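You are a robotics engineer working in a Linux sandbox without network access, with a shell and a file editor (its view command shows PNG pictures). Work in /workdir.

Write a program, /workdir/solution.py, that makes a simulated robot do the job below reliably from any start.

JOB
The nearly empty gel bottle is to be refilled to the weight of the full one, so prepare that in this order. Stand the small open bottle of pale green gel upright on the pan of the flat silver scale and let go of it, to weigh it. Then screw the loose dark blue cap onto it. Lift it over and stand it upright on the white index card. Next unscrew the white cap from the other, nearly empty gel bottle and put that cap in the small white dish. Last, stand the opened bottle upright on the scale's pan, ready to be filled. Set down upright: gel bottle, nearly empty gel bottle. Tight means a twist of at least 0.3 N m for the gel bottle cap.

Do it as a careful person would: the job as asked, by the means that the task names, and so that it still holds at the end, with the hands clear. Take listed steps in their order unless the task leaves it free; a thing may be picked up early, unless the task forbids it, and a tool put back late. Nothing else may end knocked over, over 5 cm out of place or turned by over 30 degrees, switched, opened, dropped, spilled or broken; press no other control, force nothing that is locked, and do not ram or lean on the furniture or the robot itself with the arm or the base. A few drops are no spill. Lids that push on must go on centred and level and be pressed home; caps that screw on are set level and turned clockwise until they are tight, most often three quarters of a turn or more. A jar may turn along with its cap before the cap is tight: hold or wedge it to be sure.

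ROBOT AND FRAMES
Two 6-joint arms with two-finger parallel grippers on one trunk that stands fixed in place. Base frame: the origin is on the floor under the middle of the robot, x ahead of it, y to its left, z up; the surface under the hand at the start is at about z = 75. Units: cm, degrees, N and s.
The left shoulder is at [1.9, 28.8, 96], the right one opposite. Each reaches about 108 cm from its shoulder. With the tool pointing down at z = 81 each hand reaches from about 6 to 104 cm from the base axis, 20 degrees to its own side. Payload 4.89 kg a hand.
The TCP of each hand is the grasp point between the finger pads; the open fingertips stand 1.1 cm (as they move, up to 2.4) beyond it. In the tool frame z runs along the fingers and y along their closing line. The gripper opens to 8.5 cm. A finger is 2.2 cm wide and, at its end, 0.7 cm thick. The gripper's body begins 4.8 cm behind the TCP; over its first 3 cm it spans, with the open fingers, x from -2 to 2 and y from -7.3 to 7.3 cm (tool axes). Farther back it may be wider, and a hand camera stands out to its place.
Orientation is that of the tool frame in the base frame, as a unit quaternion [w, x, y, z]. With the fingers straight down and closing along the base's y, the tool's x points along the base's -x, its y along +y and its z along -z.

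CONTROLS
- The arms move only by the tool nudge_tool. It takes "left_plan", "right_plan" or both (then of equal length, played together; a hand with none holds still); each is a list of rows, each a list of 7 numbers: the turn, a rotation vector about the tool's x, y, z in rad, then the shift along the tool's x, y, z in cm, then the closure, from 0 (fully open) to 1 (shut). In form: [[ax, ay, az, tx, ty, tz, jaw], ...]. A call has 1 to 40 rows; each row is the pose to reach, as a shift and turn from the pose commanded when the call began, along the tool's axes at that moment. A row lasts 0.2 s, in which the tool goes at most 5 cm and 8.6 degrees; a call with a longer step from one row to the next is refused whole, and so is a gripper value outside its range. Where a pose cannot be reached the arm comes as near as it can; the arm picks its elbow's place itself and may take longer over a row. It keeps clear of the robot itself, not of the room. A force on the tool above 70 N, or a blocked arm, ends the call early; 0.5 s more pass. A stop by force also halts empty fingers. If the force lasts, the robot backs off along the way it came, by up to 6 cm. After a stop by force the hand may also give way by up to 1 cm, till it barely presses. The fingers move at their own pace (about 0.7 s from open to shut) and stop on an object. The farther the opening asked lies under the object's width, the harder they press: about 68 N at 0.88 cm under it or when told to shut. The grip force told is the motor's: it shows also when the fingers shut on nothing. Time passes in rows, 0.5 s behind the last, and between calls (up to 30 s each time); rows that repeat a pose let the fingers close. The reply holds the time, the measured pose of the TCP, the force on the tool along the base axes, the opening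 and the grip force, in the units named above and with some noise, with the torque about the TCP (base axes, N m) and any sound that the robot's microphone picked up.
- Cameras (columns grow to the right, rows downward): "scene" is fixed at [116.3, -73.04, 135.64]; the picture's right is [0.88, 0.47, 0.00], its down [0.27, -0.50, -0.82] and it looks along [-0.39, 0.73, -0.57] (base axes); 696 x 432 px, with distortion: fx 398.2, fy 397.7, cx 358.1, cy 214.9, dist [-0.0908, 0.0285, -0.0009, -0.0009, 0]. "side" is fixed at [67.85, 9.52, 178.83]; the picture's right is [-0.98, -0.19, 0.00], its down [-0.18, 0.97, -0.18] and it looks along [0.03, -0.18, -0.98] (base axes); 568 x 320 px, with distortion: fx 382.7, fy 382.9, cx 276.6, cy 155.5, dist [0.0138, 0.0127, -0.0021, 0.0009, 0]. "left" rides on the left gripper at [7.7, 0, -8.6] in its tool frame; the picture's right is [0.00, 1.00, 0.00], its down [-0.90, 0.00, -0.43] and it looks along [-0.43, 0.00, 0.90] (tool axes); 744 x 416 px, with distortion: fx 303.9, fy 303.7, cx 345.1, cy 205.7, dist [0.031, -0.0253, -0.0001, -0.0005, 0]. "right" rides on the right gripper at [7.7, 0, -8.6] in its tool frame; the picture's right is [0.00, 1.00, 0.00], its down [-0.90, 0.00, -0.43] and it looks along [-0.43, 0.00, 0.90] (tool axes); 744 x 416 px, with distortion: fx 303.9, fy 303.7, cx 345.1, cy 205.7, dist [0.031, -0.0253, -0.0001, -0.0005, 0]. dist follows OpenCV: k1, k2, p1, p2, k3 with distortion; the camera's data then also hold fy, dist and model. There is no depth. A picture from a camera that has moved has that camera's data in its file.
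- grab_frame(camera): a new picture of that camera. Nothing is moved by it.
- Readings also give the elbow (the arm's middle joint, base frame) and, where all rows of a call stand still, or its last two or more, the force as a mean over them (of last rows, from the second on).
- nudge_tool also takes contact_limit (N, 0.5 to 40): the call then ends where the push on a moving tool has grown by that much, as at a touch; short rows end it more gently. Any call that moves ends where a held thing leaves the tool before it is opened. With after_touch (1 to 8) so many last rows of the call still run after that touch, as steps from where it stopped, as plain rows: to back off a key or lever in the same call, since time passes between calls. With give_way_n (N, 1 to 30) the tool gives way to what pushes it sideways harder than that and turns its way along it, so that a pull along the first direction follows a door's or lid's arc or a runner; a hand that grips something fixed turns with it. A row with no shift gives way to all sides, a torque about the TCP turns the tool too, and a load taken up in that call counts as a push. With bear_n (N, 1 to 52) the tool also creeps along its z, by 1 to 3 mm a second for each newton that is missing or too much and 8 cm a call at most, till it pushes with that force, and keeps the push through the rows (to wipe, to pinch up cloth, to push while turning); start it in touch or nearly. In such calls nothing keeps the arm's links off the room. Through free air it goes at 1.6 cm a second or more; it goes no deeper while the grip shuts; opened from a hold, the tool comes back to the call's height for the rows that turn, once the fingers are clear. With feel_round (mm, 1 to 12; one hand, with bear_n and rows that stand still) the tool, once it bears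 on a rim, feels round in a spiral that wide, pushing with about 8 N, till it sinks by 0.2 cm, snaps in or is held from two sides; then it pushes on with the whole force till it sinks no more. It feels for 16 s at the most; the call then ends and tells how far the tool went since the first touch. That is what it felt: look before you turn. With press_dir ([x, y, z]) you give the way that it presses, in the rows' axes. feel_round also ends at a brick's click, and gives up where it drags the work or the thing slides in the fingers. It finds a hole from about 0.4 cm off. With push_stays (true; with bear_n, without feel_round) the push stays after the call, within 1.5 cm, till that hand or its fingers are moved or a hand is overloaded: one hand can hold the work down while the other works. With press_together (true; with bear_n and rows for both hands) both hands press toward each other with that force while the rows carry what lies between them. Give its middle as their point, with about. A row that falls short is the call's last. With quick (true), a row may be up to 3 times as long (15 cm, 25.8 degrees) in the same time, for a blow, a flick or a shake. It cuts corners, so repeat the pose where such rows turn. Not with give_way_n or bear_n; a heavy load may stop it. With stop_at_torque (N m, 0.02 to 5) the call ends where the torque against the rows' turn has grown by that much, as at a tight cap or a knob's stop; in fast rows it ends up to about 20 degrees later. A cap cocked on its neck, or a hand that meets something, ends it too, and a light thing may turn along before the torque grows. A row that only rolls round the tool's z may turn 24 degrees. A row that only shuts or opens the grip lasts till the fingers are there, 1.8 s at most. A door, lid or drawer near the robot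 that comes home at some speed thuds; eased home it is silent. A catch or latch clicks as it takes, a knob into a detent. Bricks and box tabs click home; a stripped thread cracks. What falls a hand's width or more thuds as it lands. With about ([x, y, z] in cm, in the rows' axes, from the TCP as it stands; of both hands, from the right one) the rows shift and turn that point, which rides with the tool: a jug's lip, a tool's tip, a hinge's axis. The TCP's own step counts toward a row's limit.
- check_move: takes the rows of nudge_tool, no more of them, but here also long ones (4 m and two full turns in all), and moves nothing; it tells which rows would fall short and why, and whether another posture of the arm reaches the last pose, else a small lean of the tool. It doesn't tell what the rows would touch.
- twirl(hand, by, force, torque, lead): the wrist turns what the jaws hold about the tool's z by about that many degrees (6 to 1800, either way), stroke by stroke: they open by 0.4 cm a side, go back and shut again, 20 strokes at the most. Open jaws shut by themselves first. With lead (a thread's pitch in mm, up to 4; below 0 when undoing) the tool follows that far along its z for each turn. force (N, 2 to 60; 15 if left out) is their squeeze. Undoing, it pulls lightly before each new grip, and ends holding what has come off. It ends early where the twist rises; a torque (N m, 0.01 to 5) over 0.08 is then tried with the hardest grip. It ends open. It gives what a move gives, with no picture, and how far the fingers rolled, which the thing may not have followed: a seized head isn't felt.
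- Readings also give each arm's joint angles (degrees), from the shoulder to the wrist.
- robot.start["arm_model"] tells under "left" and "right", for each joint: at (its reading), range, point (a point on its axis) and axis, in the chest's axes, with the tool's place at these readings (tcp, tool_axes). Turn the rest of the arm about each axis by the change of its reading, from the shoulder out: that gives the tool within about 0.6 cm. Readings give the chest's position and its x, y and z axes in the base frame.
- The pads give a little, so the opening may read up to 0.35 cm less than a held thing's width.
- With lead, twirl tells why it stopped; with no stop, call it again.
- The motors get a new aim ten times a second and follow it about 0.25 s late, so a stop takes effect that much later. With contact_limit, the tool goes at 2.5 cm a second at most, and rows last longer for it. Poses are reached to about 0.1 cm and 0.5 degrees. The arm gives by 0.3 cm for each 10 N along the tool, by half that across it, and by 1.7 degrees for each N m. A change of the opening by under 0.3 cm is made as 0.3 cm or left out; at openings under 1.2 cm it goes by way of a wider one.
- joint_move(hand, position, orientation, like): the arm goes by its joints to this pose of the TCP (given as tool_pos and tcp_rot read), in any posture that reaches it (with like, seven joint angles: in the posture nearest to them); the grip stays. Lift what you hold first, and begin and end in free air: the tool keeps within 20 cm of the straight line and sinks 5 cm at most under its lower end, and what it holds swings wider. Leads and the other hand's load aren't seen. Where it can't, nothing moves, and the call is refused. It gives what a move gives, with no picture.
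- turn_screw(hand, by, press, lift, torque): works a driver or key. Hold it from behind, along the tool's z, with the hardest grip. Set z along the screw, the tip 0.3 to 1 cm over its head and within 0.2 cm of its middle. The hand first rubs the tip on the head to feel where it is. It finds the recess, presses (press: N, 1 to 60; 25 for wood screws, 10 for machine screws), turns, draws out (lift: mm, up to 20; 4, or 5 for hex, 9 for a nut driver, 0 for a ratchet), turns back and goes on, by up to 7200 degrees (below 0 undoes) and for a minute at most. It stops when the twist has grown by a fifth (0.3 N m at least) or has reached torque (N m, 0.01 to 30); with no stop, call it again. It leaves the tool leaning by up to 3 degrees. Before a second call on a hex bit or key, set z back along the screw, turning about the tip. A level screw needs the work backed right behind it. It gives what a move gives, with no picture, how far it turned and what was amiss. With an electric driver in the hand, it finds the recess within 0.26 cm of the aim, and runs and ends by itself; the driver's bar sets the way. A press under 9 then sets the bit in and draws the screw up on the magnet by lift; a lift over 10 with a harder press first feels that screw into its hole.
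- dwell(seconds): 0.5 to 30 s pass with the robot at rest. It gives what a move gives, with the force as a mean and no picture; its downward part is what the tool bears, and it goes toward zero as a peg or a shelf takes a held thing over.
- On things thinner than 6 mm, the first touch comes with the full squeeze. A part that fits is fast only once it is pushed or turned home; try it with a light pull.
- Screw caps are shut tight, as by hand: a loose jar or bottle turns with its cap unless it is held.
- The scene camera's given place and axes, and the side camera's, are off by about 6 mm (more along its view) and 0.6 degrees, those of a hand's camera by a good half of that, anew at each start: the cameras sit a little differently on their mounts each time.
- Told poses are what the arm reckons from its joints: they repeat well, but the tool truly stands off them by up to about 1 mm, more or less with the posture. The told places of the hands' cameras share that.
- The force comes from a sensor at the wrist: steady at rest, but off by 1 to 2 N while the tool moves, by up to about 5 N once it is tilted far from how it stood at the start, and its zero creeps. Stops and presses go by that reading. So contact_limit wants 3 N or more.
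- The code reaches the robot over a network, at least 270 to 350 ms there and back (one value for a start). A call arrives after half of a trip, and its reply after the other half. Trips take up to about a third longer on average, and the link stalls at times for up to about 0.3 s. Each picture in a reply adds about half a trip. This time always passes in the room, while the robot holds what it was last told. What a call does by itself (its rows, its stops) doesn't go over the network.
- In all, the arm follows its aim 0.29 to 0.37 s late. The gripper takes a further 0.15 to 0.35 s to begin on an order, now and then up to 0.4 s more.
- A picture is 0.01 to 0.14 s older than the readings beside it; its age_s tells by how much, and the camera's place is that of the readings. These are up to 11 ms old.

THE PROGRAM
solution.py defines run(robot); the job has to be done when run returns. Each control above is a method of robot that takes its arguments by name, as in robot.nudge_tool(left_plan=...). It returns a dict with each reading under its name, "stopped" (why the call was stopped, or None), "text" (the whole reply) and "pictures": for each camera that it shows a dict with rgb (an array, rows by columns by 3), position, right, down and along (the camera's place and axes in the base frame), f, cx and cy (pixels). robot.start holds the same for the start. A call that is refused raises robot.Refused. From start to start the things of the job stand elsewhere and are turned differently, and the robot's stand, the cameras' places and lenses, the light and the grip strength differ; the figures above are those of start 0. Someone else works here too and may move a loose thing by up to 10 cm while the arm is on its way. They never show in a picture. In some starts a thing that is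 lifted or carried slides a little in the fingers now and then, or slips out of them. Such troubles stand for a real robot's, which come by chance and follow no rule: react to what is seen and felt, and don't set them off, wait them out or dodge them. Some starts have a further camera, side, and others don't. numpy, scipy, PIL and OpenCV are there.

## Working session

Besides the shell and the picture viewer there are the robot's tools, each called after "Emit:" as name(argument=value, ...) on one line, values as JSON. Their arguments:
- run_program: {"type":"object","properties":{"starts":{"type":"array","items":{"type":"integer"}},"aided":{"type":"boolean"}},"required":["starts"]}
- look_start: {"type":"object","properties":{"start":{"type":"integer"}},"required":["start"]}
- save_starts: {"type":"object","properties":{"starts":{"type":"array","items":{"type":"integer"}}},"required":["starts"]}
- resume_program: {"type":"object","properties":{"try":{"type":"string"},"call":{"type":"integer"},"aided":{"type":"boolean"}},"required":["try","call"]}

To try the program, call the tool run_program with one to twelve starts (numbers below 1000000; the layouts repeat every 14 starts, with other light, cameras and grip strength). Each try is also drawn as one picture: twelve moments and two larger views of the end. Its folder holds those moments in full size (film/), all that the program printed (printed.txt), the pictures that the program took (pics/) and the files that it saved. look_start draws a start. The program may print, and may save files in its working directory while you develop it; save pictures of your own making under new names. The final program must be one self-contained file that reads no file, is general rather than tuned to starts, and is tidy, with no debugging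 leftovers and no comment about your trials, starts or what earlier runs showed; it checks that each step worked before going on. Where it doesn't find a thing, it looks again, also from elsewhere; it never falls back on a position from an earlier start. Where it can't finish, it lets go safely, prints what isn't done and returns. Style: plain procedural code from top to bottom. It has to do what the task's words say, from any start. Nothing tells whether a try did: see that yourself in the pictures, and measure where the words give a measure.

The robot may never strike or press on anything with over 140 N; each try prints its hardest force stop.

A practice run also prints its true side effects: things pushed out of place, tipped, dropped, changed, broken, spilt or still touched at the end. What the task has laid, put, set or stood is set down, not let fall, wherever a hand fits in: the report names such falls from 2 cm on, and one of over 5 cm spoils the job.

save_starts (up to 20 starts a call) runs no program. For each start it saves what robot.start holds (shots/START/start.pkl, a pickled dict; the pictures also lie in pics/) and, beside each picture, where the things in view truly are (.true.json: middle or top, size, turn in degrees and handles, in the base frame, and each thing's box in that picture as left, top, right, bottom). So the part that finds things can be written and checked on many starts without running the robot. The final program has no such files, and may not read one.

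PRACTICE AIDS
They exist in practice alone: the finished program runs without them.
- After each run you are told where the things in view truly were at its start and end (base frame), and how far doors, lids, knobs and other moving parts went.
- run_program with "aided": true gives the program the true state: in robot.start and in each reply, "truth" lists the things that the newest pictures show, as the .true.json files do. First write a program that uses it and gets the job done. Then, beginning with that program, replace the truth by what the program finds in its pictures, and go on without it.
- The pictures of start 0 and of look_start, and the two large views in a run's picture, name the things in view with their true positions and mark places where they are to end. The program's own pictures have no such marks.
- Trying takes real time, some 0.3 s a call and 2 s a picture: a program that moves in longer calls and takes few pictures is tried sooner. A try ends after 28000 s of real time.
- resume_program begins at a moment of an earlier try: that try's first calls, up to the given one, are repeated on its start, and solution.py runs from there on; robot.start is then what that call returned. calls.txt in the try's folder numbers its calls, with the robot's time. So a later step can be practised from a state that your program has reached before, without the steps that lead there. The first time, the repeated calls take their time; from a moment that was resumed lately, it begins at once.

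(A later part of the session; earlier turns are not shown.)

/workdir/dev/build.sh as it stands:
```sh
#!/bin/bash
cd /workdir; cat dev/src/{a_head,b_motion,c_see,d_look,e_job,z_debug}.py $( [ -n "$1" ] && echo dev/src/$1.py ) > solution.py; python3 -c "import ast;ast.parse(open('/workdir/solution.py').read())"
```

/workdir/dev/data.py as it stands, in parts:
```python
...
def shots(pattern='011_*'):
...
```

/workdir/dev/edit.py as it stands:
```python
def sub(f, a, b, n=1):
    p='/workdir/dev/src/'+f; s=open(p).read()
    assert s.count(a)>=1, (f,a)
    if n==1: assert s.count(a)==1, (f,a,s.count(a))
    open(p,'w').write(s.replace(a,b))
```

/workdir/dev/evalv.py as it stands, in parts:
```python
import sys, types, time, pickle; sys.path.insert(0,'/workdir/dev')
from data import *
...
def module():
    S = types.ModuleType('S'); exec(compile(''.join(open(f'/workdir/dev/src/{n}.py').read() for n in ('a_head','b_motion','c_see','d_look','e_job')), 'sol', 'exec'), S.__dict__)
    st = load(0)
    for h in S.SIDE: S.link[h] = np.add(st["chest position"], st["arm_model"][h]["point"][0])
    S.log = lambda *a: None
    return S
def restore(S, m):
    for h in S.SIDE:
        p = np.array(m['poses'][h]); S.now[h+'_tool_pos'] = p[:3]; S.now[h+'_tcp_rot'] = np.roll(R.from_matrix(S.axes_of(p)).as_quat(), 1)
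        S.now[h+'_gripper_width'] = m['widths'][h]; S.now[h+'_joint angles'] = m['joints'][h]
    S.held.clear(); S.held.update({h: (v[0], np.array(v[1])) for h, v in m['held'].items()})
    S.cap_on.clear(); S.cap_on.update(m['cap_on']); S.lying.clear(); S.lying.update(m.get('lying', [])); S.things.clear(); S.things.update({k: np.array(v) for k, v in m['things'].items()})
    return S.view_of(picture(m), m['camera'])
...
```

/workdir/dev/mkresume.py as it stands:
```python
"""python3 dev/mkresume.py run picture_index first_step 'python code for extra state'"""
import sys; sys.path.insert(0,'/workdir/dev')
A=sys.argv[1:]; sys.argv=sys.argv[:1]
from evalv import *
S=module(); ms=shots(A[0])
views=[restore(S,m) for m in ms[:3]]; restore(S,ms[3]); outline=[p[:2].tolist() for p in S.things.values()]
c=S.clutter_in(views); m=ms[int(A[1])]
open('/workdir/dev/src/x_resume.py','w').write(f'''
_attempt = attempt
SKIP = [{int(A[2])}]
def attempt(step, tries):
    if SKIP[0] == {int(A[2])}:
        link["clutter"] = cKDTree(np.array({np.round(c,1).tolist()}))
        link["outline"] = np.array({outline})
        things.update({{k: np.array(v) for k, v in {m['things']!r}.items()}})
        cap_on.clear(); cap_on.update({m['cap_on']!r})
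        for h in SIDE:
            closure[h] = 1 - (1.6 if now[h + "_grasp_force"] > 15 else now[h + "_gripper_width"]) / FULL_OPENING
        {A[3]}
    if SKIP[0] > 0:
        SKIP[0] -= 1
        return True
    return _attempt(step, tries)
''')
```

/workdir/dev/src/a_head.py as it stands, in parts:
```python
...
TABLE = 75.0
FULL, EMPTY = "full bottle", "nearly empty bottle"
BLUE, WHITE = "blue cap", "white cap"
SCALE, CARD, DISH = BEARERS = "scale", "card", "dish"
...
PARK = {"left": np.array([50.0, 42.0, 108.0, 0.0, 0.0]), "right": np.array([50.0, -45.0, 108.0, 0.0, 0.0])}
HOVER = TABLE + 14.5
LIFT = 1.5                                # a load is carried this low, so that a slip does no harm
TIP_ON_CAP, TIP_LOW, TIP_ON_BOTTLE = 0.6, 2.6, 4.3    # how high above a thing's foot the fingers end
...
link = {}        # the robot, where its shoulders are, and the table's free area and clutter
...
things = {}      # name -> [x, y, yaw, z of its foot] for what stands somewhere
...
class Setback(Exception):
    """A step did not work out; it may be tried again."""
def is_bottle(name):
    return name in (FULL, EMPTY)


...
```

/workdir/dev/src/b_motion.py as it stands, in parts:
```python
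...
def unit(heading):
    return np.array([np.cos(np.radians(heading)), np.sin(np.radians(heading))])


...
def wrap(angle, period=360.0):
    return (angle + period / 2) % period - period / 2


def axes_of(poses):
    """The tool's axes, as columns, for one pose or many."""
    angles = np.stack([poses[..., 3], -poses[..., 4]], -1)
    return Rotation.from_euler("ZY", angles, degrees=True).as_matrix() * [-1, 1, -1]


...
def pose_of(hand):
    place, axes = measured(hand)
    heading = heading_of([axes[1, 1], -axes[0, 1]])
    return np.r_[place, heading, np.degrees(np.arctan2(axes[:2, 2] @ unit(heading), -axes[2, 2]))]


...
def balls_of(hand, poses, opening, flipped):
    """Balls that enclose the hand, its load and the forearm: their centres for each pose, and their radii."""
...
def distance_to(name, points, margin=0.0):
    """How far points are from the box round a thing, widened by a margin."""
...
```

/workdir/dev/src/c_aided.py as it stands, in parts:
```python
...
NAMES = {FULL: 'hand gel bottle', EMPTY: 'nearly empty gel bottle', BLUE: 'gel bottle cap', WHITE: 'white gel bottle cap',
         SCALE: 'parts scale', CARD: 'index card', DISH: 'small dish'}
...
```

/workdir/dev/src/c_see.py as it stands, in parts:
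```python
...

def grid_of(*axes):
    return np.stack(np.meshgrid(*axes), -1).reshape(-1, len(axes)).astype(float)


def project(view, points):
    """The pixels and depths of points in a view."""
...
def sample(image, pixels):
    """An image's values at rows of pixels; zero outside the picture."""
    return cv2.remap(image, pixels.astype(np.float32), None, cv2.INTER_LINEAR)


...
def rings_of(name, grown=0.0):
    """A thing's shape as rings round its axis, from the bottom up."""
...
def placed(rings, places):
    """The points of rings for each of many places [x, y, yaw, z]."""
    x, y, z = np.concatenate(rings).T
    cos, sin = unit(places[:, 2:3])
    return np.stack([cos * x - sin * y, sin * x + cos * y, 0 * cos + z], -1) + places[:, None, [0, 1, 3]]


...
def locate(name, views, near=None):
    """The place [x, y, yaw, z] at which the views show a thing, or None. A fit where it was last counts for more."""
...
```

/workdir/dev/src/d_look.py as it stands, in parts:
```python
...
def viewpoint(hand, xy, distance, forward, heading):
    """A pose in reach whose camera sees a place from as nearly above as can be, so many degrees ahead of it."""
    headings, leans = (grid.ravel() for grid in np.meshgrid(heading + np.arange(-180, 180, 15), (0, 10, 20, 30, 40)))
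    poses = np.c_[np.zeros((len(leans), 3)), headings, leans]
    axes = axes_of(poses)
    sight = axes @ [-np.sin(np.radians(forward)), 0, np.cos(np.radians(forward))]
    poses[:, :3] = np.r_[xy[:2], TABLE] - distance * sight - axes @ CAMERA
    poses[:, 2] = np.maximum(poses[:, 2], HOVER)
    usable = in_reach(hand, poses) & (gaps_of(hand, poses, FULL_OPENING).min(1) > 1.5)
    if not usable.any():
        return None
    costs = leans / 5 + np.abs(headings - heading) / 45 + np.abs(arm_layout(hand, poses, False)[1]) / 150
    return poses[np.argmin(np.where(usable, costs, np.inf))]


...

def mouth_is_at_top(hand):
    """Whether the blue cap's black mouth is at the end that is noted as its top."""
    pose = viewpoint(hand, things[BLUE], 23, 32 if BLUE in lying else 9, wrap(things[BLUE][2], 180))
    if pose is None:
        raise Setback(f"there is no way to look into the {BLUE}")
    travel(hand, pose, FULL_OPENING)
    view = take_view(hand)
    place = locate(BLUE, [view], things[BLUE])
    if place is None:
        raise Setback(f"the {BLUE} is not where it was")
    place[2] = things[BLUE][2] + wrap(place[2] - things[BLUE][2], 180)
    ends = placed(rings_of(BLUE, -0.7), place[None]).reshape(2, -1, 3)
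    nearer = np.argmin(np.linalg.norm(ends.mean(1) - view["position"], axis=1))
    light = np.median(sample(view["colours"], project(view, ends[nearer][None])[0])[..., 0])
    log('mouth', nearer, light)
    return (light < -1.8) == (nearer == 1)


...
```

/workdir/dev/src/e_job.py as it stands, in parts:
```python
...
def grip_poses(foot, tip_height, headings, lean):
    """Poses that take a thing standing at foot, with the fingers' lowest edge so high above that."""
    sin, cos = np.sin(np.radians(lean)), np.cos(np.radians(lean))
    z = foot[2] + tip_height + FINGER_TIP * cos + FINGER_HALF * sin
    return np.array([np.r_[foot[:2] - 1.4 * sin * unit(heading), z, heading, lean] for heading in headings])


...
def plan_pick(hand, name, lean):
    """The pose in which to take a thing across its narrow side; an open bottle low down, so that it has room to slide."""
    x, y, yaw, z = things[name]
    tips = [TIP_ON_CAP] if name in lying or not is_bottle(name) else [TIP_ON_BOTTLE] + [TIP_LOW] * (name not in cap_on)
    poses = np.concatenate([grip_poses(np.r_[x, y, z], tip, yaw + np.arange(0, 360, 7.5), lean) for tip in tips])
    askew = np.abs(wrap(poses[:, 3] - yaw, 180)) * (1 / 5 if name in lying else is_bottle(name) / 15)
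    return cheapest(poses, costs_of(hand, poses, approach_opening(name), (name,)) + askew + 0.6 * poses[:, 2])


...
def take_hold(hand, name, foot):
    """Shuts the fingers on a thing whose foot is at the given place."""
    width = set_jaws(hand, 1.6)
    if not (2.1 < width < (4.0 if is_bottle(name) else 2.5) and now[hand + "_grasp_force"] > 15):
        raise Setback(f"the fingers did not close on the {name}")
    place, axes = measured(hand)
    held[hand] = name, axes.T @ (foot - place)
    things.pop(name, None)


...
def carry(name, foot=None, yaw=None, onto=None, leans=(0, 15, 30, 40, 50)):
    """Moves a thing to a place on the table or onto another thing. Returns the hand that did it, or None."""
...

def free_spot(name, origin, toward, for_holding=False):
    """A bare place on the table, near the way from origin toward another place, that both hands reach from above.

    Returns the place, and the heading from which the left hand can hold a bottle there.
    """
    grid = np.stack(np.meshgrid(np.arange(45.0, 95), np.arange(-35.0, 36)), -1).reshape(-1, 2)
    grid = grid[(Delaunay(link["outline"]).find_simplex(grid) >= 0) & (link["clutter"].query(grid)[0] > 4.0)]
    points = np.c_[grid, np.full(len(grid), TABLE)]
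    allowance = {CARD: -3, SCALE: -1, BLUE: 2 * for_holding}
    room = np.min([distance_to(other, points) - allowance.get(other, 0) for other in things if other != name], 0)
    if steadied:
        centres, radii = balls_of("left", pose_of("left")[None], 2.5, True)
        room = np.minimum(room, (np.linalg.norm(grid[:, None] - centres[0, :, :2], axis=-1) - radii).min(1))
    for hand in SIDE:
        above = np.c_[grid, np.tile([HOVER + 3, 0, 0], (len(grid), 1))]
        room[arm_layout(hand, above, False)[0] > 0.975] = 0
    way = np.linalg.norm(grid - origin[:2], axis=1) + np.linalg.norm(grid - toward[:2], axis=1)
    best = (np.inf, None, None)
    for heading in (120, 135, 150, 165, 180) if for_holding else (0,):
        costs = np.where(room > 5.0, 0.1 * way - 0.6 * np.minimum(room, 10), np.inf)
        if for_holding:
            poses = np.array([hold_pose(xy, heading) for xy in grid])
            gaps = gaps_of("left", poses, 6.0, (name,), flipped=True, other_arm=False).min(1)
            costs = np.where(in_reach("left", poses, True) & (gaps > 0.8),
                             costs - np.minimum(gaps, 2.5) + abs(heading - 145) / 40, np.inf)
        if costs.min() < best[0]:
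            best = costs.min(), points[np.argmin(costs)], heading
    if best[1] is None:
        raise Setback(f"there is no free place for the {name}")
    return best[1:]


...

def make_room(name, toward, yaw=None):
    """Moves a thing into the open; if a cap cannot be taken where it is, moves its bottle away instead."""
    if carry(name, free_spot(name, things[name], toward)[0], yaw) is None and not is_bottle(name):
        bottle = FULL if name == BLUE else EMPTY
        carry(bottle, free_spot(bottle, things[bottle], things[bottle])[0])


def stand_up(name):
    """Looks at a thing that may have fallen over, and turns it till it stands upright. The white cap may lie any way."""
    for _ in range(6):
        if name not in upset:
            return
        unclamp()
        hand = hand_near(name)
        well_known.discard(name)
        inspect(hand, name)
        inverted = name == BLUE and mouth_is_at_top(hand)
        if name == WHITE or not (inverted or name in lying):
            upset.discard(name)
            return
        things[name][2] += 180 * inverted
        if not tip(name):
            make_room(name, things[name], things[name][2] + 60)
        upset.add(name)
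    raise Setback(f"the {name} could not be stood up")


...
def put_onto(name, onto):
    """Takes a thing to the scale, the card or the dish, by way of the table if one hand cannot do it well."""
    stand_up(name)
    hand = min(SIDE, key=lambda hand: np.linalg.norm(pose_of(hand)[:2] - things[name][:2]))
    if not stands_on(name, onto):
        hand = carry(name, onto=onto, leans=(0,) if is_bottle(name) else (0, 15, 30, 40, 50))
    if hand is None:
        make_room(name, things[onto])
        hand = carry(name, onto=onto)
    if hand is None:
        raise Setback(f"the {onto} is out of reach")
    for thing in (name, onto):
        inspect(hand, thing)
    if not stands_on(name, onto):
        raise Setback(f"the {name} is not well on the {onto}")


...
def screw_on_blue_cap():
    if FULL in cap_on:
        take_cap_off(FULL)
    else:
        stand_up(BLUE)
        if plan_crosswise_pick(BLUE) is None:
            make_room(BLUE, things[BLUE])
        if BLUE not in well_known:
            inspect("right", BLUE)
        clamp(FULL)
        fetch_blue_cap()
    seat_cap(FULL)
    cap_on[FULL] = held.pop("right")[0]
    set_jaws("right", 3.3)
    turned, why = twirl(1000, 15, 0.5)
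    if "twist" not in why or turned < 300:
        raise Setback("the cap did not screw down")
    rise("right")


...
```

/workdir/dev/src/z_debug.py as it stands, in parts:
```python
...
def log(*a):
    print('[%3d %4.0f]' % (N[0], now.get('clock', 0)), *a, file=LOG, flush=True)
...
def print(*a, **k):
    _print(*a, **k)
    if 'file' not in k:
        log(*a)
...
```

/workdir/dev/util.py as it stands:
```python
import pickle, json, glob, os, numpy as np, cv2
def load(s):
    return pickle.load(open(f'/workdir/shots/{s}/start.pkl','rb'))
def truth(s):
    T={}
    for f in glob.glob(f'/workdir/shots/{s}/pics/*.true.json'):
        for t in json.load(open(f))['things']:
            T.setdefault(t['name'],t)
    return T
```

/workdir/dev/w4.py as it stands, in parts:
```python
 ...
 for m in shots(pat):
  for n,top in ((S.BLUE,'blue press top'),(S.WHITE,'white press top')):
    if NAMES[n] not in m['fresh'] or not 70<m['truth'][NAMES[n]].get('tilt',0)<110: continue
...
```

```bash
cd /workdir && export OMP_NUM_THREADS=1 OPENBLAS_NUM_THREADS=1; cat > dev/w5.py <<'E'
import sys; sys.path.insert(0,'/workdir/dev')
A=sys.argv[1:]; sys.argv=sys.argv[:1]
from evalv import *
S=module(); rows=[]
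for pat in A:
 for m in shots(pat):
    if 'mouth_is_at_top' not in m['stack']: continue
    n=S.BLUE; tr=m['truth'][NAMES[n]]; view=restore(S,m)
    tilt=tr.get('tilt',0)
    if tilt<20: facing=-1
    elif tilt>160: facing=1
    else:
        a=S.unit(tr['yaw']-90) if False else None
        if 'blue press top' not in m['fresh']: continue
        ax=np.subtract(m['truth']['blue press top']['centre'],tr['centre']); ax/=np.linalg.norm(ax)
        d=view['position']-tr['centre']; facing=-ax@d/np.linalg.norm(d)
    place=S.things[n]
    g=S.grid_of(*[np.arange(-2,2.01,0.08)]*2,[0]); g=g[np.linalg.norm(g,axis=1)<2]+np.r_[place[:2],place[3]+(1.15 if n in S.lying else 2.7)]
    px=S.project(view,g[None])[0]
    light=S.sample(view['colours'],px)[0,:,0]; clear=S.sample(view['clear'],px)[0]
    rows.append((round(float(facing),2),m['run'][-2:]+'.%d'%m['k'],round(float(clear.mean()),2),*np.percentile(light,[0.5,2,4,6]).round(2).tolist()))
for r in sorted(rows): print(*r)
E
python3 dev/w5.py '018_*' '021_*'
```

```text
Traceback (most recent call last):
  File "/workdir/dev/w5.py", line 16, in <module>
    d=view['position']-tr['centre']; facing=-ax@d/np.linalg.norm(d)
      ~~~~~~~~~~~~~~~~^~~~~~~~~~~~~
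TypeError: unsupported operand type(s) for -: 'list' and 'list'
```

```bash
cd /workdir && export OMP_NUM_THREADS=1 OPENBLAS_NUM_THREADS=1; sed -i "s/d=view\['position'\]-tr\['centre'\]/d=np.subtract(view['position'],tr['centre'])/" dev/w5.py; python3 dev/w5.py '018_*' '021_*'
```

```text
-1.0 51.15 1.0 -1.39 -1.37 -1.35 -1.31
-1.0 52.15 1.0 -1.45 -1.39 -1.35 -1.31
-1.0 53.15 1.0 -1.49 -1.46 -1.44 -1.4
-1.0 54.25 1.0 -1.4 -1.37 -1.36 -1.33
-1.0 55.15 1.0 -1.42 -1.38 -1.34 -1.31
-1.0 56.25 1.0 -1.37 -1.36 -1.33 -1.29
-1.0 58.19 1.0 -1.43 -1.41 -1.39 -1.35
-1.0 59.18 1.0 -1.33 -1.3 -1.26 -1.21
-1.0 61.18 1.0 -1.28 -1.23 -1.19 -1.14
-1.0 62.22 1.0 -1.35 -1.33 -1.3 -1.27
-0.55 60.36 1.0 -1.29 -1.27 -1.26 -1.24
-0.54 60.33 1.0 -1.26 -1.23 -1.22 -1.2
-0.5 57.38 1.0 -1.1 -1.06 -1.02 -0.97
-0.5 57.47 1.0 -1.28 -1.2 -1.11 -1.05
-0.49 54.22 1.0 -1.18 -1.1 -1.05 -1.0
-0.49 57.44 1.0 -1.09 -1.01 -0.95 -0.91
-0.49 57.50 1.0 -1.05 -1.0 -0.96 -0.89
-0.49 60.24 1.0 -1.17 -1.13 -1.09 -1.05
-0.49 60.27 1.0 -1.31 -1.28 -1.25 -1.23
-0.49 60.30 1.0 -1.31 -1.29 -1.25 -1.24
-0.49 60.39 1.0 -1.28 -1.26 -1.24 -1.22
-0.49 60.42 1.0 -1.28 -1.27 -1.25 -1.22
-0.48 56.16 1.0 -1.03 -0.95 -0.9 -0.81
-0.47 57.20 1.0 -0.97 -0.9 -0.76 -0.62
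-0.43 57.23 1.0 -0.93 -0.83 -0.74 -0.69
-0.42 57.26 1.0 -0.94 -0.86 -0.81 -0.76
0.46 57.32 1.0 -2.4 -2.25 -2.1 -1.88
0.46 57.35 1.0 -2.54 -2.34 -2.19 -1.87
0.47 57.29 1.0 -2.52 -2.37 -2.25 -2.01
0.48 56.22 1.0 -2.48 -2.4 -2.26 -2.09
0.49 56.19 1.0 -2.59 -2.45 -2.3 -2.21
0.49 62.19 1.0 -2.5 -2.41 -2.25 -2.1
1.0 54.19 1.0 -2.76 -2.7 -2.65 -2.62
1.0 57.41 1.0 -2.67 -2.59 -2.55 -2.5
```

```bash
cd /workdir && export OMP_NUM_THREADS=1 OPENBLAS_NUM_THREADS=1; cat > /tmp/ed.py <<'E'
import sys; sys.path.insert(0,'/workdir/dev')
from edit import sub
sub('d_look.py', '''    place = locate(BLUE, [view], things[BLUE])
    if place is None:
        raise Setback(f"the {BLUE} is not where it was")
    place[2] = things[BLUE][2] + wrap(place[2] - things[BLUE][2], 180)
    ends = placed(rings_of(BLUE, -0.7), place[None]).reshape(2, -1, 3)
    nearer = np.argmin(np.linalg.norm(ends.mean(1) - view["position"], axis=1))
    light = np.median(sample(view["colours"], project(view, ends[nearer][None])[0])[..., 0])
    log('mouth', nearer, light)
    return (light < -1.8) == (nearer == 1)
''', '''    ends = placed(rings_of(BLUE), things[BLUE][None]).reshape(2, -1, 3).mean(1)
    nearer = np.argmin(np.linalg.norm(ends - view["position"], axis=1))
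    patch = ends[nearer] + grid_of(*[np.linspace(-1.2, 1.2, 25)] * 2, [0])
    darkest = np.percentile(sample(view["colours"], project(view, patch[None])[0])[..., 0], 4)
    log('mouth', nearer, darkest)
    return (darkest < -1.85) == (nearer == 1)
''')
sub('e_job.py', '''    """The pose in which to take a thing across its narrow side; an open bottle low down, so that it has room to slide."""
    x, y, yaw, z = things[name]
    tips = [TIP_ON_CAP] if name in lying or not is_bottle(name) else [TIP_ON_BOTTLE] + [TIP_LOW] * (name not in cap_on)
    poses = np.concatenate([grip_poses(np.r_[x, y, z], tip, yaw + np.arange(0, 360, 7.5), lean) for tip in tips])
    askew = np.abs(wrap(poses[:, 3] - yaw, 180)) * (1 / 5 if name in lying else is_bottle(name) / 15)
''', '''    """The pose in which to take a thing, best across its narrow side; an open bottle low, so that it has room to slide."""
    x, y, yaw, z = things[name]
    turns, tips = np.arange(0, 360, 7.5), [TIP_ON_CAP]
    if name in lying:
        turns = np.arange(0, 360, 180 if is_bottle(name) else 90)
    elif is_bottle(name):
        tips = [TIP_ON_BOTTLE] if name in cap_on else [TIP_ON_BOTTLE, TIP_LOW]
    poses = np.concatenate([grip_poses(np.r_[x, y, z], height, yaw + turns, lean) for height in tips])
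    askew = np.abs(wrap(poses[:, 3] - yaw, 180)) / 15 * (is_bottle(name) or name in lying)
''')
sub('e_job.py', '''(4.0 if is_bottle(name) else 2.5)''', '''(4.0 if is_bottle(name) else 2.95 if name in lying else 2.5)''')
sub('e_job.py', '''def make_room(name, toward, yaw=None):
    """Moves a thing into the open; if a cap cannot be taken where it is, moves its bottle away instead."""
    if carry(name, free_spot(name, things[name], toward)[0], yaw) is None and not is_bottle(name):
        bottle = FULL if name == BLUE else EMPTY
        carry(bottle, free_spot(bottle, things[bottle], things[bottle])[0])
''', '''def make_room(name, origin, toward, yaw=None):
    """Moves a thing to a free spot; if a cap cannot be taken where it is, moves the bottle next to it away instead."""
    if carry(name, free_spot(name, origin, toward)[0], yaw) is None and not is_bottle(name):
        bottle = min([EMPTY] + [FULL] * (name == BLUE), key=lambda bottle: distance_to(bottle, things[name][[0, 1, 3]]))
        carry(bottle, free_spot(bottle, things[bottle], things[bottle])[0])
''')
sub('e_job.py', '''            make_room(name, things[name], things[name][2] + 60)''', '''            make_room(name, EASY_REACH, EASY_REACH, things[name][2] + 60)''')
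sub('e_job.py', '''        make_room(name, things[onto])''', '''        make_room(name, things[name], things[onto])''')
sub('e_job.py', '''            make_room(BLUE, things[BLUE])''', '''            make_room(BLUE, things[BLUE], things[BLUE])''')
sub('a_head.py', '''HOVER = TABLE''', '''EASY_REACH = np.array([58.0, -5.0])
HOVER = TABLE''')
E
python3 /tmp/ed.py; grep -n "" runs/021_start60/replies.txt | sed -n 108,114p | cut -c1-150;  grep -n "" runs/021_start57/replies.txt | sed -n 94,100p | cut -c1-150; python3 dev/mkresume.py 021_start60 21 2 'steadied.append(FULL); upset.add(BLUE); well_known.add(FULL); things[BLUE]=np.array([76.91,-12.92,15.98,75.])'; dev/build.sh x_resume
```

```text
108:108 nudge_tool 331.8 glide>follow>play>play right [ 81.92 -15.99  79.36 -67.67   0.06] w 2.28 g 46.0 F [-0.5, 0.3, -1.1] T [-0.03, -0.06, -0.02] 
109:109 nudge_tool 339.2 seat_cap>travel>follow>play right [ 76.92 -12.89  89.59  15.98  -0.13] w 3.37 g 0.2 F [0.5, 0.1, -0.8] T [0.0, 0.08, -0.02] 
110:110 nudge_tool 341.2 travel>follow>play>set_jaws right [ 76.92 -12.89  89.59  15.98  -0.13] w 1.55 g 0.2 F [0.1, -0.1, -0.7] T [0.03, 0.02, -0.01]
111:111 nudge_tool 345.8 travel>follow>play>play right [ 49.96 -45.07 107.97   0.23   0.23] w 8.51 g 0.0 F [0.1, 0.3, -0.3] T [-0.04, 0.02, -0.02] 
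112:112 nudge_tool 347.8 screw_on_blue_cap>stand_up>unclamp>set_jaws left [ 68.4   -7.59  79.75 150.   -77.91] w 6.01 g 0.0 F [-0.1, -2.6, 0.0] T [0.0
113:113 nudge_tool 349.9 glide>follow>play>play left [ 68.34  -7.56  89.44 150.   -77.75] w 6.01 g 0.2 F [0.2, -2.6, -1.0] T [-0.01, -0.04, 0.25] 
114:114 nudge_tool 354.2 travel>follow>play>play left [ 54.96  27.98 101.97 149.99 -78.26] w 8.51 g 0.0 F [0.4, -2.4, -0.4] T [0.02, 0.01, 0.22] 
94:94 nudge_tool 265.6 take_cap_off>settle>play>play right [ 78.9    6.04  85.51 -15.06  -0.27] w 4.26 g 0.0 F [0.3, -0.8, 0.3] T [0.11, 0.03, 0.02] 
95:95 nudge_tool 267.0 take_cap_off>settle>play>play right [ 79.     6.02  85.53 -15.06   0.16] w 4.26 g 0.1 F [-0.3, -0.4, 0.6] T [0.07, -0.02, 0.01]
96:96 nudge_tool 268.9 attempt>screw_on_blue_cap>take_cap_off>set_jaws right [ 78.99   6.02  85.53 -14.59   0.16] w 1.98 g 0.0 F [-0.4, -0.7, 0.3] T [
97:97 nudge_tool 270.9 attempt>attempt>back_off>set_jaws right [ 78.99   6.02  85.53 -14.59   0.16] w 5.24 g 0.1 F [-0.4, -0.6, 0.1] T [0.08, -0.06, 0
98:98 nudge_tool 272.7 glide>follow>play>play right [ 78.99   6.05  89.47 -14.59   0.21] w 5.24 g 0.0 F [0.0, -0.2, -0.6] T [0.03, -0.01, 0.01] 
99:99 nudge_tool 278.6 travel>follow>play>play right [ 49.86 -44.91 108.11  -0.23  -0.11] w 8.51 g 0.2 F [0.6, -0.3, 0.3] T [0.05, 0.08, 0.03] 
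100:100 nudge_tool 280.6 screw_on_blue_cap>stand_up>unclamp>set_jaws left [ 78.2    6.31  79.73 165.1  -77.85] w 6.0 g 0.0 F [0.1, -1.2, 0.3] T [0.02,
```

Emit:
resume_program(try="021_start60", call=110, aided=true)

```text
start 60: the program ran to its end; ended at 959 s after 193 calls; force stops 0; side effects: none; picture: runs/022_start60/film.png
truly, at the start (base frame, cm): hand gel bottle middle [77.1, -38.7, 79.4], turned 175.0 degrees; parts scale pan top [71.8, 10.1, 76.8], turned -90.0 degrees; index card middle [64.0, -47.5, 75.1], turned 36.0 degrees; nearly empty gel bottle middle [73.5, -26.1, 79.4], turned -157.0 degrees; white gel bottle cap middle [73.5, -26.1, 83.6], turned -157.0 degrees; small dish middle [101.1, -0.8, 76.3], turned 73.0 degrees; white press top middle [73.5, -26.1, 85.0], turned to 0.0 degrees (shut 0.0, open 20.0); parts scale tare button middle [61.4, 4.6, 76.9], slid to -0.0 (shut 0.0, open 0.2); parts scale middle [70.0, 10.1, 75.9], turned -90.0 degrees
truly, at the end (base frame, cm): hand gel bottle middle [63.4, -47.4, 79.7], turned 155.0 degrees; parts scale pan top [71.5, 10.0, 76.8], turned -92.0 degrees; index card middle [64.0, -47.5, 75.1], turned 36.0 degrees; nearly empty gel bottle middle [71.2, 10.1, 81.2], turned -150.0 degrees; white gel bottle cap middle [100.8, -0.8, 76.4], turned 76.0 degrees; small dish middle [101.1, -0.8, 76.3], turned 73.0 degrees; blue press top middle [63.4, -47.4, 85.2], turned to 0.0 degrees (shut 0.0, open 20.0); gel bottle cap middle [63.4, -47.4, 83.8], turned -123.0 degrees
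truly, parts that move: white press top turns from 0 (shut) to 20 (open) degrees: 0 at the start, 0 to 0 on the way, 0 at the end; parts scale tare button slides from 0 (shut) to 2 (open) mm: -0 at the start, -0 to -0 on the way, -0 at the end; blue press top turns from 0 (shut) to 20 (open) degrees: 0 at the start, 0 to 0 on the way, 0 at the end; front thumb screw turns from 0 (shut) to 720 (open) degrees: 0 at the start, 0 to 0 on the way, 0 at the end; back thumb screw turns from 0 (shut) to 720 (open) degrees: 0 at the start, 0 to 0 on the way, 0 at the end; test button slides from 0 (shut) to 2 (open) mm: -0 at the start, -0 to -0 on the way, -0 at the end; motor switch slides from 0 (shut) to 12 (open) mm: 0 at the start, 0 to 0 on the way, 0 at the end; motor test rig lid turns from 0 (shut) to 125 (open) degrees: -0 at the start, -0 to -0 on the way, -0 at the end
The job is done.
```

```bash
cd /workdir && export OMP_NUM_THREADS=1 OPENBLAS_NUM_THREADS=1; cut -c1-150 runs/022_start60/log.txt | head -28; python3 dev/mkresume.py 021_start57 17 2 'steadied.append(FULL); upset.add(BLUE); well_known.add(FULL); things[BLUE]=things[FULL].copy()'; dev/build.sh x_resume
```

```text
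[  0  341] DONE find the things
[  0  341] DONE weigh the full bottle
[  8  365] posture blue cap 0.47 0.49
[  8  365] MOVED blue cap [ 76.91 -12.92  15.98  75.  ] [ 78.21 -25.42  15.98  75.  ]
[ 10  372] posture blue cap 0.84 0.87
[ 13  382] mouth 0 -1.1309704
[ 13  382] carry blue cap None right [ 78.31 -25.52  77.9  728.48   0.  ] [ 67.   -18.    77.9  788.48   0.  ]
[ 20  408] set down blue cap [ 66.95 -18.06  74.96] surface 75.0
[ 24  414] posture blue cap 0.66 0.94
[ 26  421] mouth 1 -1.1003145
[ 26  421] tip blue cap right [ 65.47 -17.51  77.63 698.48  45.  ] [ 65.97 -19.07  77.83 585.98 -45.  ]
[ 33  447] set down blue cap [ 66.99 -18.05  75.02] surface 75.0
[ 37  454] posture blue cap 0.92 0.48
[ 40  466] mouth 1 -1.4313061
[ 40  466] spot [75. -8. 75.] 150
[ 40  466] carry full bottle None right [ 69.02  -7.95  79.9  330.     0.  ] [ 75.   -8.   79.9 330.    0. ]
[ 47  486] set down full bottle [74.95 -8.08 75.02] surface 75.0
[ 53  503] pinch 3.4
[ 62  532] holder 2.44 59.4 [-0.5, -1.7, 0.1]
[ 80  581] cap foot [0.04 0.04 8.02]
[ 81  583] wiggle -0.6 -0.7
[ 82  585] wiggle -0.4 -1.3
[ 83  586] wiggle -3.5 0.5
[ 84  588] wiggle 3.4 -0.4
[ 85  589] wiggle -0.7 0.1
[ 88  632] STOP twirl the twist at the wrist rose to the torque asked for
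[ 88  632] twirl 1000 [74.92, -8.02, 85.51] 3.43 {'stopped': 'the twist at the wrist rose to the torque asked for', 'fingers rolled': 471.0, 'strokes'
[ 89  634] DONE screw the blue cap onto it
```

Emit:
resume_program(try="021_start57", call=98, aided=true)

```text
start 57: the program ran to its end; ended at 1410 s after 397 calls; force stops 0; side effects: none; picture: runs/023_start57/film.png
truly, at the start (base frame, cm): hand gel bottle middle [74.4, 7.1, 79.4], turned -138.0 degrees; parts scale pan top [71.8, 24.0, 76.8], turned -90.0 degrees; index card middle [76.1, -5.0, 75.1], turned -31.0 degrees; nearly empty gel bottle middle [57.9, -1.7, 79.4], turned 108.0 degrees; white gel bottle cap middle [57.9, -1.7, 83.6], turned 108.0 degrees; small dish middle [94.2, -4.4, 76.3], turned 144.0 degrees; parts scale tare button middle [61.4, 18.5, 76.9], slid to -0.0 (shut 0.0, open 0.2); white press top middle [57.9, -1.7, 85.0], turned to 0.0 degrees (shut 0.0, open 20.0); parts scale middle [70.0, 24.0, 75.9], turned -90.0 degrees; blue press top middle [82.0, -16.0, 77.4], turned to 0.0 degrees (shut 0.0, open 20.0); gel bottle cap middle [82.0, -16.0, 76.0], turned -90.0 degrees
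truly, at the end (base frame, cm): hand gel bottle middle [80.0, 5.0, 79.4], turned 150.0 degrees; parts scale pan top [71.8, 24.1, 76.8], turned -90.0 degrees; index card middle [83.9, -8.5, 75.1], turned -30.0 degrees; nearly empty gel bottle middle [57.9, -1.7, 79.4], turned 108.0 degrees; white gel bottle cap middle [57.9, -1.7, 83.6], turned 108.0 degrees; small dish middle [94.2, -4.4, 76.3], turned 144.0 degrees; parts scale tare button middle [61.4, 18.6, 76.9], slid to -0.0 (shut 0.0, open 0.2); parts scale middle [70.0, 24.1, 75.9], turned -90.0 degrees
truly, parts that move: parts scale tare button slides from 0 (shut) to 2 (open) mm: -0 at the start, -0 to -0 on the way, -0 at the end; white press top turns from 0 (shut) to 20 (open) degrees: 0 at the start, 0 to 0 on the way, 0 at the end; blue press top turns from 0 (shut) to 20 (open) degrees: 0 at the start, 0 to 0 on the way, 0 at the end; test button slides from 0 (shut) to 2 (open) mm: -0 at the start, -0 to -0 on the way, -0 at the end
Setback: there is no room round the blue cap.
Setback: there is no room round the blue cap.
Setback: there is no room round the blue cap.
Setback: there is no room round the blue cap.
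Setback: there is no room round the blue cap.
Setback: there is no room round the blue cap.
Setback: there is no room round the blue cap.
Setback: there is no room round the blue cap.
Not done: screw the blue cap onto it; stand it on the card; unscrew the white cap; put the white cap in the dish; stand the opened bottle on the scale.
```

```bash
cd /workdir && cut -c1-150 runs/023_start57/log.txt | head -36
```

```text
[  0  273] DONE find the things
[  0  273] DONE weigh the full bottle
[  7  294] posture blue cap 0.37 0.56
[  7  294] MOVED blue cap [ 78.96   6.06 165.    75.  ] [ 86.76  -1.64 285.    75.  ]
[  9  302] posture blue cap 0.98 0.99
[  9  302] VISERR blue cap pic 1 [0.76 0.66] [0.99, 0.45, 0.63, 0.34, 0.99]
[ 12  314] mouth 0 -0.99021816
[ 12  314] carry blue cap None right [ 86.91  -0.53  78.11 735.    15.  ] [ 66.91   5.65  78.11 795.    15.  ]
[ 22  350] set down blue cap [67.08  5.96 75.03] surface 75.0
[ 27  364] posture blue cap 0.96 0.96
[ 27  364] MOVED blue cap [ 67.08   5.96 525.    75.  ] [ 66.88   4.26 525.    75.  ]
[ 29  368] mouth 1 -1.0907334
[ 29  368] carry blue cap None right [ 66.88   4.26  77.9  705.     0.  ] [ 67.    6.   77.9 585.    0. ]
[ 37  400] set down blue cap [66.99  6.02 75.03] surface 75.0
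[ 42  415] posture blue cap 0.79 0.98
[ 44  420] mouth 0 -2.4023123
[ 44  420] carry blue cap None left [ 67.69   5.42  77.9  585.     0.  ] [ 67.    6.   77.9 645.    0. ]
[ 54  452] set down blue cap [66.99  5.99 74.97] surface 75.0
[ 58  458] posture blue cap 0.88 0.91
[ 60  462] mouth 1 -1.1002684
[ 60  462] tip blue cap right [ 65.8    7.62  77.63 465.   -45.  ] [ 67.38   4.57  77.83 465.    45.  ]
[ 70  496] set down blue cap [66.97  5.92 74.99] surface 75.0
[ 75  511] posture blue cap 0.94 0.5
[ 77  517] mouth 1 -1.4357418
[ 77  517] spot [80.  5. 75.] 150
[ 77  517] carry full bottle None right [ 78.96   6.06  79.9  345.     0.  ] [ 80.    5.   79.9 330.    0. ]
[ 85  544] set down full bottle [79.98  5.01 75.01] surface 75.0
[ 91  562] pinch 3.38
[100  591] holder 2.43 85.7 [0.2, 0.0, 0.9]
[100  591] Setback: there is no room round the blue cap.
[107  611] carry blue cap None left [ 67.27   6.22  77.9  337.5    0.  ] [ 64.    3.   77.9 352.5   0. ]
[116  640] set down blue cap [64.07  3.02 74.98] surface 75.0
[118  644] spot [80.  5. 75.] 150
[118  644] carry full bottle None right [ 79.98   5.01  79.9  330.     0.  ] [ 80.    5.   79.9 330.    0. ]
[128  673] set down full bottle [80.01  4.98 74.97] surface 75.0
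[136  694] pinch 3.38
```

```bash
cd /workdir && export OMP_NUM_THREADS=1 OPENBLAS_NUM_THREADS=1; cat > /tmp/ed.py <<'E'
import sys; sys.path.insert(0,'/workdir/dev')
from edit import sub
sub('e_job.py', '''def free_spot(name, origin, toward, for_holding=False):
    """A bare place on the table, near the way from origin toward another place, that both hands reach from above.

    Returns the place, and the heading from which the left hand can hold a bottle there.
    """
    grid = np.stack(np.meshgrid(np.arange(45.0, 95), np.arange(-35.0, 36)), -1).reshape(-1, 2)
    grid = grid[(Delaunay(link["outline"]).find_simplex(grid) >= 0) & (link["clutter"].query(grid)[0] > 4.0)]
    points = np.c_[grid, np.full(len(grid), TABLE)]
    allowance = {CARD: -3, SCALE: -1, BLUE: 2 * for_holding}
    room = np.min([distance_to(other, points) - allowance.get(other, 0) for other in things if other != name], 0)
    if steadied:
        centres, radii = balls_of("left", pose_of("left")[None], 2.5, True)
        room = np.minimum(room, (np.linalg.norm(grid[:, None] - centres[0, :, :2], axis=-1) - radii).min(1))
''', '''def beside_holder(poses, xy):
    """How far places lie, seen from above, from the left arm in its poses for holding a bottle."""
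    centres, radii = balls_of("left", poses, 2.5, True)
    return (np.linalg.norm(centres[..., :2] - xy[..., None, :2], axis=-1) - radii).min(-1)


def free_spot(name, origin, toward, for_holding=False):
    """A bare place on the table, near the way from origin toward another place, that both hands reach from above.

    Returns the place, and the heading from which the left hand can hold a bottle there and leave the blue cap free.
    """
    grid = grid_of(np.arange(45, 95), np.arange(-35, 36))
    grid = grid[(Delaunay(link["outline"]).find_simplex(grid) >= 0) & (link["clutter"].query(grid)[0] > 4.0)]
    points = np.c_[grid, np.full(len(grid), TABLE)]
    allowance = {CARD: 3, SCALE: 1}
    room = np.min([distance_to(other, points) + allowance.get(other, 0) for other in things if other != name], 0)
    if steadied:
        room = np.minimum(room, beside_holder(pose_of("left")[None], grid) - 1)
''')
sub('e_job.py', '''                             costs - np.minimum(gaps, 2.5) + abs(heading - 145) / 40, np.inf)
''', '''                             costs - np.minimum(gaps, 2.5) + abs(heading - 145) / 40, np.inf)
            if BLUE in things:
                costs += 2 * np.maximum(8 - beside_holder(poses, things[BLUE]), 0)
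''')
E
python3 /tmp/ed.py; sed -n 1,200p dev/mock.py | grep -n "argv\|def \|seed" | head -40; time python3 dev/mock.py all 0 6 2>&1 | cut -c1-200 > /tmp/mock.txt; wc -l /tmp/mock.txt; grep -v "\[\]$" /tmp/mock.txt; grep hit /tmp/mock.txt
```

```text
9:    def __init__(s, start, S, seed, trouble):
10:        s.S = S; s.rng = np.random.default_rng(seed); s.start = {k: v for k, v in load(start).items() if k != 'pictures'}
22:    def truth(s):
26:    def reply(s, stopped=None, **more):
32:    def pose(s, h):
35:    def surface(s, k):
45:    def jaws(s, h, opening):
67:    def check(s, h):
90:    def sync(s):
94:    def nudge_tool(s, left_plan=None, right_plan=None, contact_limit=None, bear_n=None, feel_round=None, **k):
112:    def grab_frame(s, camera):
114:    def dwell(s, seconds):
116:    def joint_move(s, hand, position, orientation, like):
118:    def twirl(s, hand, by, force, torque, lead):
126:def trial(start, seed=0, trouble=False, verbose=False):
128:    S.mouth_is_at_top = lambda hand: False; S.RNG = np.random.default_rng(seed); S.BIAS = {h: S.RNG.normal(0, 0.2, 3) for h in S.SIDE}
129:    r = Robot(start, S, seed, trouble); np.set_printoptions(precision=1, suppress=True, linewidth=200)
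136:    print(start, seed, f't={r.clock:.0f} calls={r.calls} pics={r.pics} high={r.high:.0f} carries={sum("carry" in l for l in lines)}', np.round(d, 1), list(dict.fromkeys(r.notes))[:6], [l for l in lines if l.startswith(('Setback', 'Not done'))][:4], flush=True)
138:    if sys.argv[1] == 'all':
140:        seeds = range(int(sys.argv[2]), int(sys.argv[3]))
141:        with Pool(2) as p: p.starmap(trial, [(st, 100 * sd + st, sd > 0) for sd in seeds for st in range(14)], chunksize=1)
142:    else: trial(int(sys.argv[1]), int(sys.argv[2]), int(sys.argv[2]) >= 100, True)
31 /tmp/mock.txt
multiprocessing.pool.RemoteTraceback: 
"""
Traceback (most recent call last):
  File "/workdir/dev/mock.py", line 133, in trial
    with contextlib.redirect_stdout(sys.stdout if verbose else buf): S.run(r)
                                                                     ~~~~~^^^
  File "sol", line 999, in run
  File "sol", line 976, in attempt
  File "sol", line 928, in screw_on_blue_cap
  File "sol", line 796, in clamp
  File "sol", line 664, in free_spot
NameError: name 'grid_of' is not defined
"""

The above exception was the direct cause of the following exception:

Traceback (most recent call last):
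  File "/workdir/dev/mock.py", line 141, in <module>
    with Pool(2) as p: p.starmap(trial, [(st, 100 * sd + st, sd > 0) for sd in seeds for st in range(14)], chunksize=1)
                       ~~~~~~~~~^^^^^^^^^^^^^^^^^^^^^^^^^^^^^^^^^^^^^^^^^^^^^^^^^^^^^^^^^^^^^^^^^^^^^^^^^^^^^^^^^^^^^^^
NameError: name 'grid_of' is not defined
real	0m52.875s
user	1m35.749s
sys	0m2.314s
```

```bash
cd /workdir && export OMP_NUM_THREADS=1 OPENBLAS_NUM_THREADS=1; cat > /tmp/ed.py <<'E'
import sys; sys.path.insert(0,'/workdir/dev')
from edit import sub
g='''def grid_of(*axes):
    return np.stack(np.meshgrid(*axes), -1).reshape(-1, len(axes)).astype(float)


'''
sub('c_see.py', g, '')
sub('b_motion.py', 'def axes_of(', g+'def axes_of(')
sub('d_look.py', '''    headings, leans = (grid.ravel() for grid in np.meshgrid(heading + np.arange(-180, 180, 15), (0, 10, 20, 30, 40)))
    poses = np.c_[np.zeros((len(leans), 3)), headings, leans]
''', '''    poses = grid_of([0], [0], [0], heading + np.arange(-180, 180, 15), np.arange(0, 41, 10))
''')
sub('d_look.py', '''    costs = leans / 5 + np.abs(headings - heading) / 45 +''', '''    costs = poses[:, 4] / 5 + np.abs(poses[:, 3] - heading) / 45 +''')
E
python3 /tmp/ed.py; time python3 dev/mock.py all 0 6 2>&1 | cut -c1-200 > /tmp/mock.txt; wc -l /tmp/mock.txt; grep -v "\[\]$" /tmp/mock.txt; grep hit /tmp/mock.txt
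```

```text
84 /tmp/mock.txt
6 6 t=547 calls=179 pics=35 high=18 carries=6 [0.2 0.1 0.4] [] ['Setback: the dish is not where it was.']
3 103 t=512 calls=169 pics=33 high=14 carries=5 [0.4 0.4 0.5] ['(moved blue cap)'] ['Setback: the blue cap is not where it was.']
6 106 t=646 calls=212 pics=39 high=15 carries=7 [0.1 0.3 0.2] ['(moved blue cap)'] ['Setback: the fingers missed the blue cap.']
7 107 t=593 calls=195 pics=37 high=19 carries=8 [0.3 0.6 0.4] ['(moved full bottle)'] ['Setback: there is no way to put the white cap down.']
11 111 t=509 calls=173 pics=35 high=14 carries=6 [0.2 0.2 0.1] ['(moved blue cap)'] ['Setback: the blue cap is not where it was.']
13 113 t=559 calls=186 pics=36 high=13 carries=7 [0.5 0.6 0.4] ['(moved nearly empty bottle)', 'hit left nearly empty bottle'] ['Setback: the fingers did not close on the nearly empty bottle.']
5 205 t=535 calls=179 pics=35 high=15 carries=6 [0.2 0.4 0.5] ['(moved blue cap)'] ['Setback: the blue cap is not where it was.']
5 405 t=535 calls=179 pics=35 high=19 carries=7 [0.2 0.4 0.5] ['(moved nearly empty bottle)'] ['Setback: the nearly empty bottle is not where it was.']
6 406 t=647 calls=232 pics=40 high=12 carries=12 [ 0.3  3.9 29.5] ['(moved dish)', 'hit right dish'] ['Setback: the dish is out of reach.', 'Setback: the dish is out of reach.', 'Setback: the dish is 
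7 407 t=561 calls=184 pics=35 high=23 carries=8 [0.3 0.  0.1] ['(moved full bottle)'] ['Setback: the full bottle is not where it was.']
12 412 t=528 calls=176 pics=35 high=14 carries=6 [0.5 0.3 0.2] ['(moved dish)'] ['Setback: the dish is not where it was.']
8 508 t=653 calls=215 pics=39 high=13 carries=8 [0.2 0.3 0.4] ['(moved blue cap)'] ['Setback: the blue cap is not where it was.']
7 107 t=593 calls=195 pics=37 high=19 carries=8 [0.3 0.6 0.4] ['(moved full bottle)'] ['Setback: there is no way to put the white cap down.']
13 113 t=559 calls=186 pics=36 high=13 carries=7 [0.5 0.6 0.4] ['(moved nearly empty bottle)', 'hit left nearly empty bottle'] ['Setback: the fingers did not close on the nearly empty bottle.']
3 203 t=513 calls=165 pics=31 high=17 carries=5 [0.4 0.4 0.1] ['(moved nearly empty bottle)', 'hit left nearly empty bottle'] []
2 302 t=542 calls=174 pics=33 high=14 carries=6 [0.2 0.2 0.2] ['(moved dish)', 'hit right dish'] []
4 404 t=524 calls=169 pics=32 high=19 carries=6 [0.2 0.1 0.1] ['(moved dish)', 'hit right dish'] []
6 406 t=647 calls=232 pics=40 high=12 carries=12 [ 0.3  3.9 29.5] ['(moved dish)', 'hit right dish'] ['Setback: the dish is out of reach.', 'Setback: the dish is out of reach.', 'Setback: the dish is 
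8 408 t=539 calls=174 pics=33 high=13 carries=6 [0.2 0.6 0.5] ['(moved nearly empty bottle)', 'hit right nearly empty bottle'] []
10 410 t=534 calls=174 pics=33 high=20 carries=6 [0.5 0.3 0.2] ['(moved nearly empty bottle)', 'hit left nearly empty bottle'] []
2 502 t=541 calls=174 pics=33 high=13 carries=6 [0.3 0.1 0.1] ['(moved nearly empty bottle)', 'hit right nearly empty bottle'] []
3 503 t=516 calls=165 pics=31 high=17 carries=5 [0.1 0.1 0.3] ['(moved nearly empty bottle)', 'hit left nearly empty bottle'] []
real	5m49.693s
user	11m2.613s
sys	0m5.046s
```

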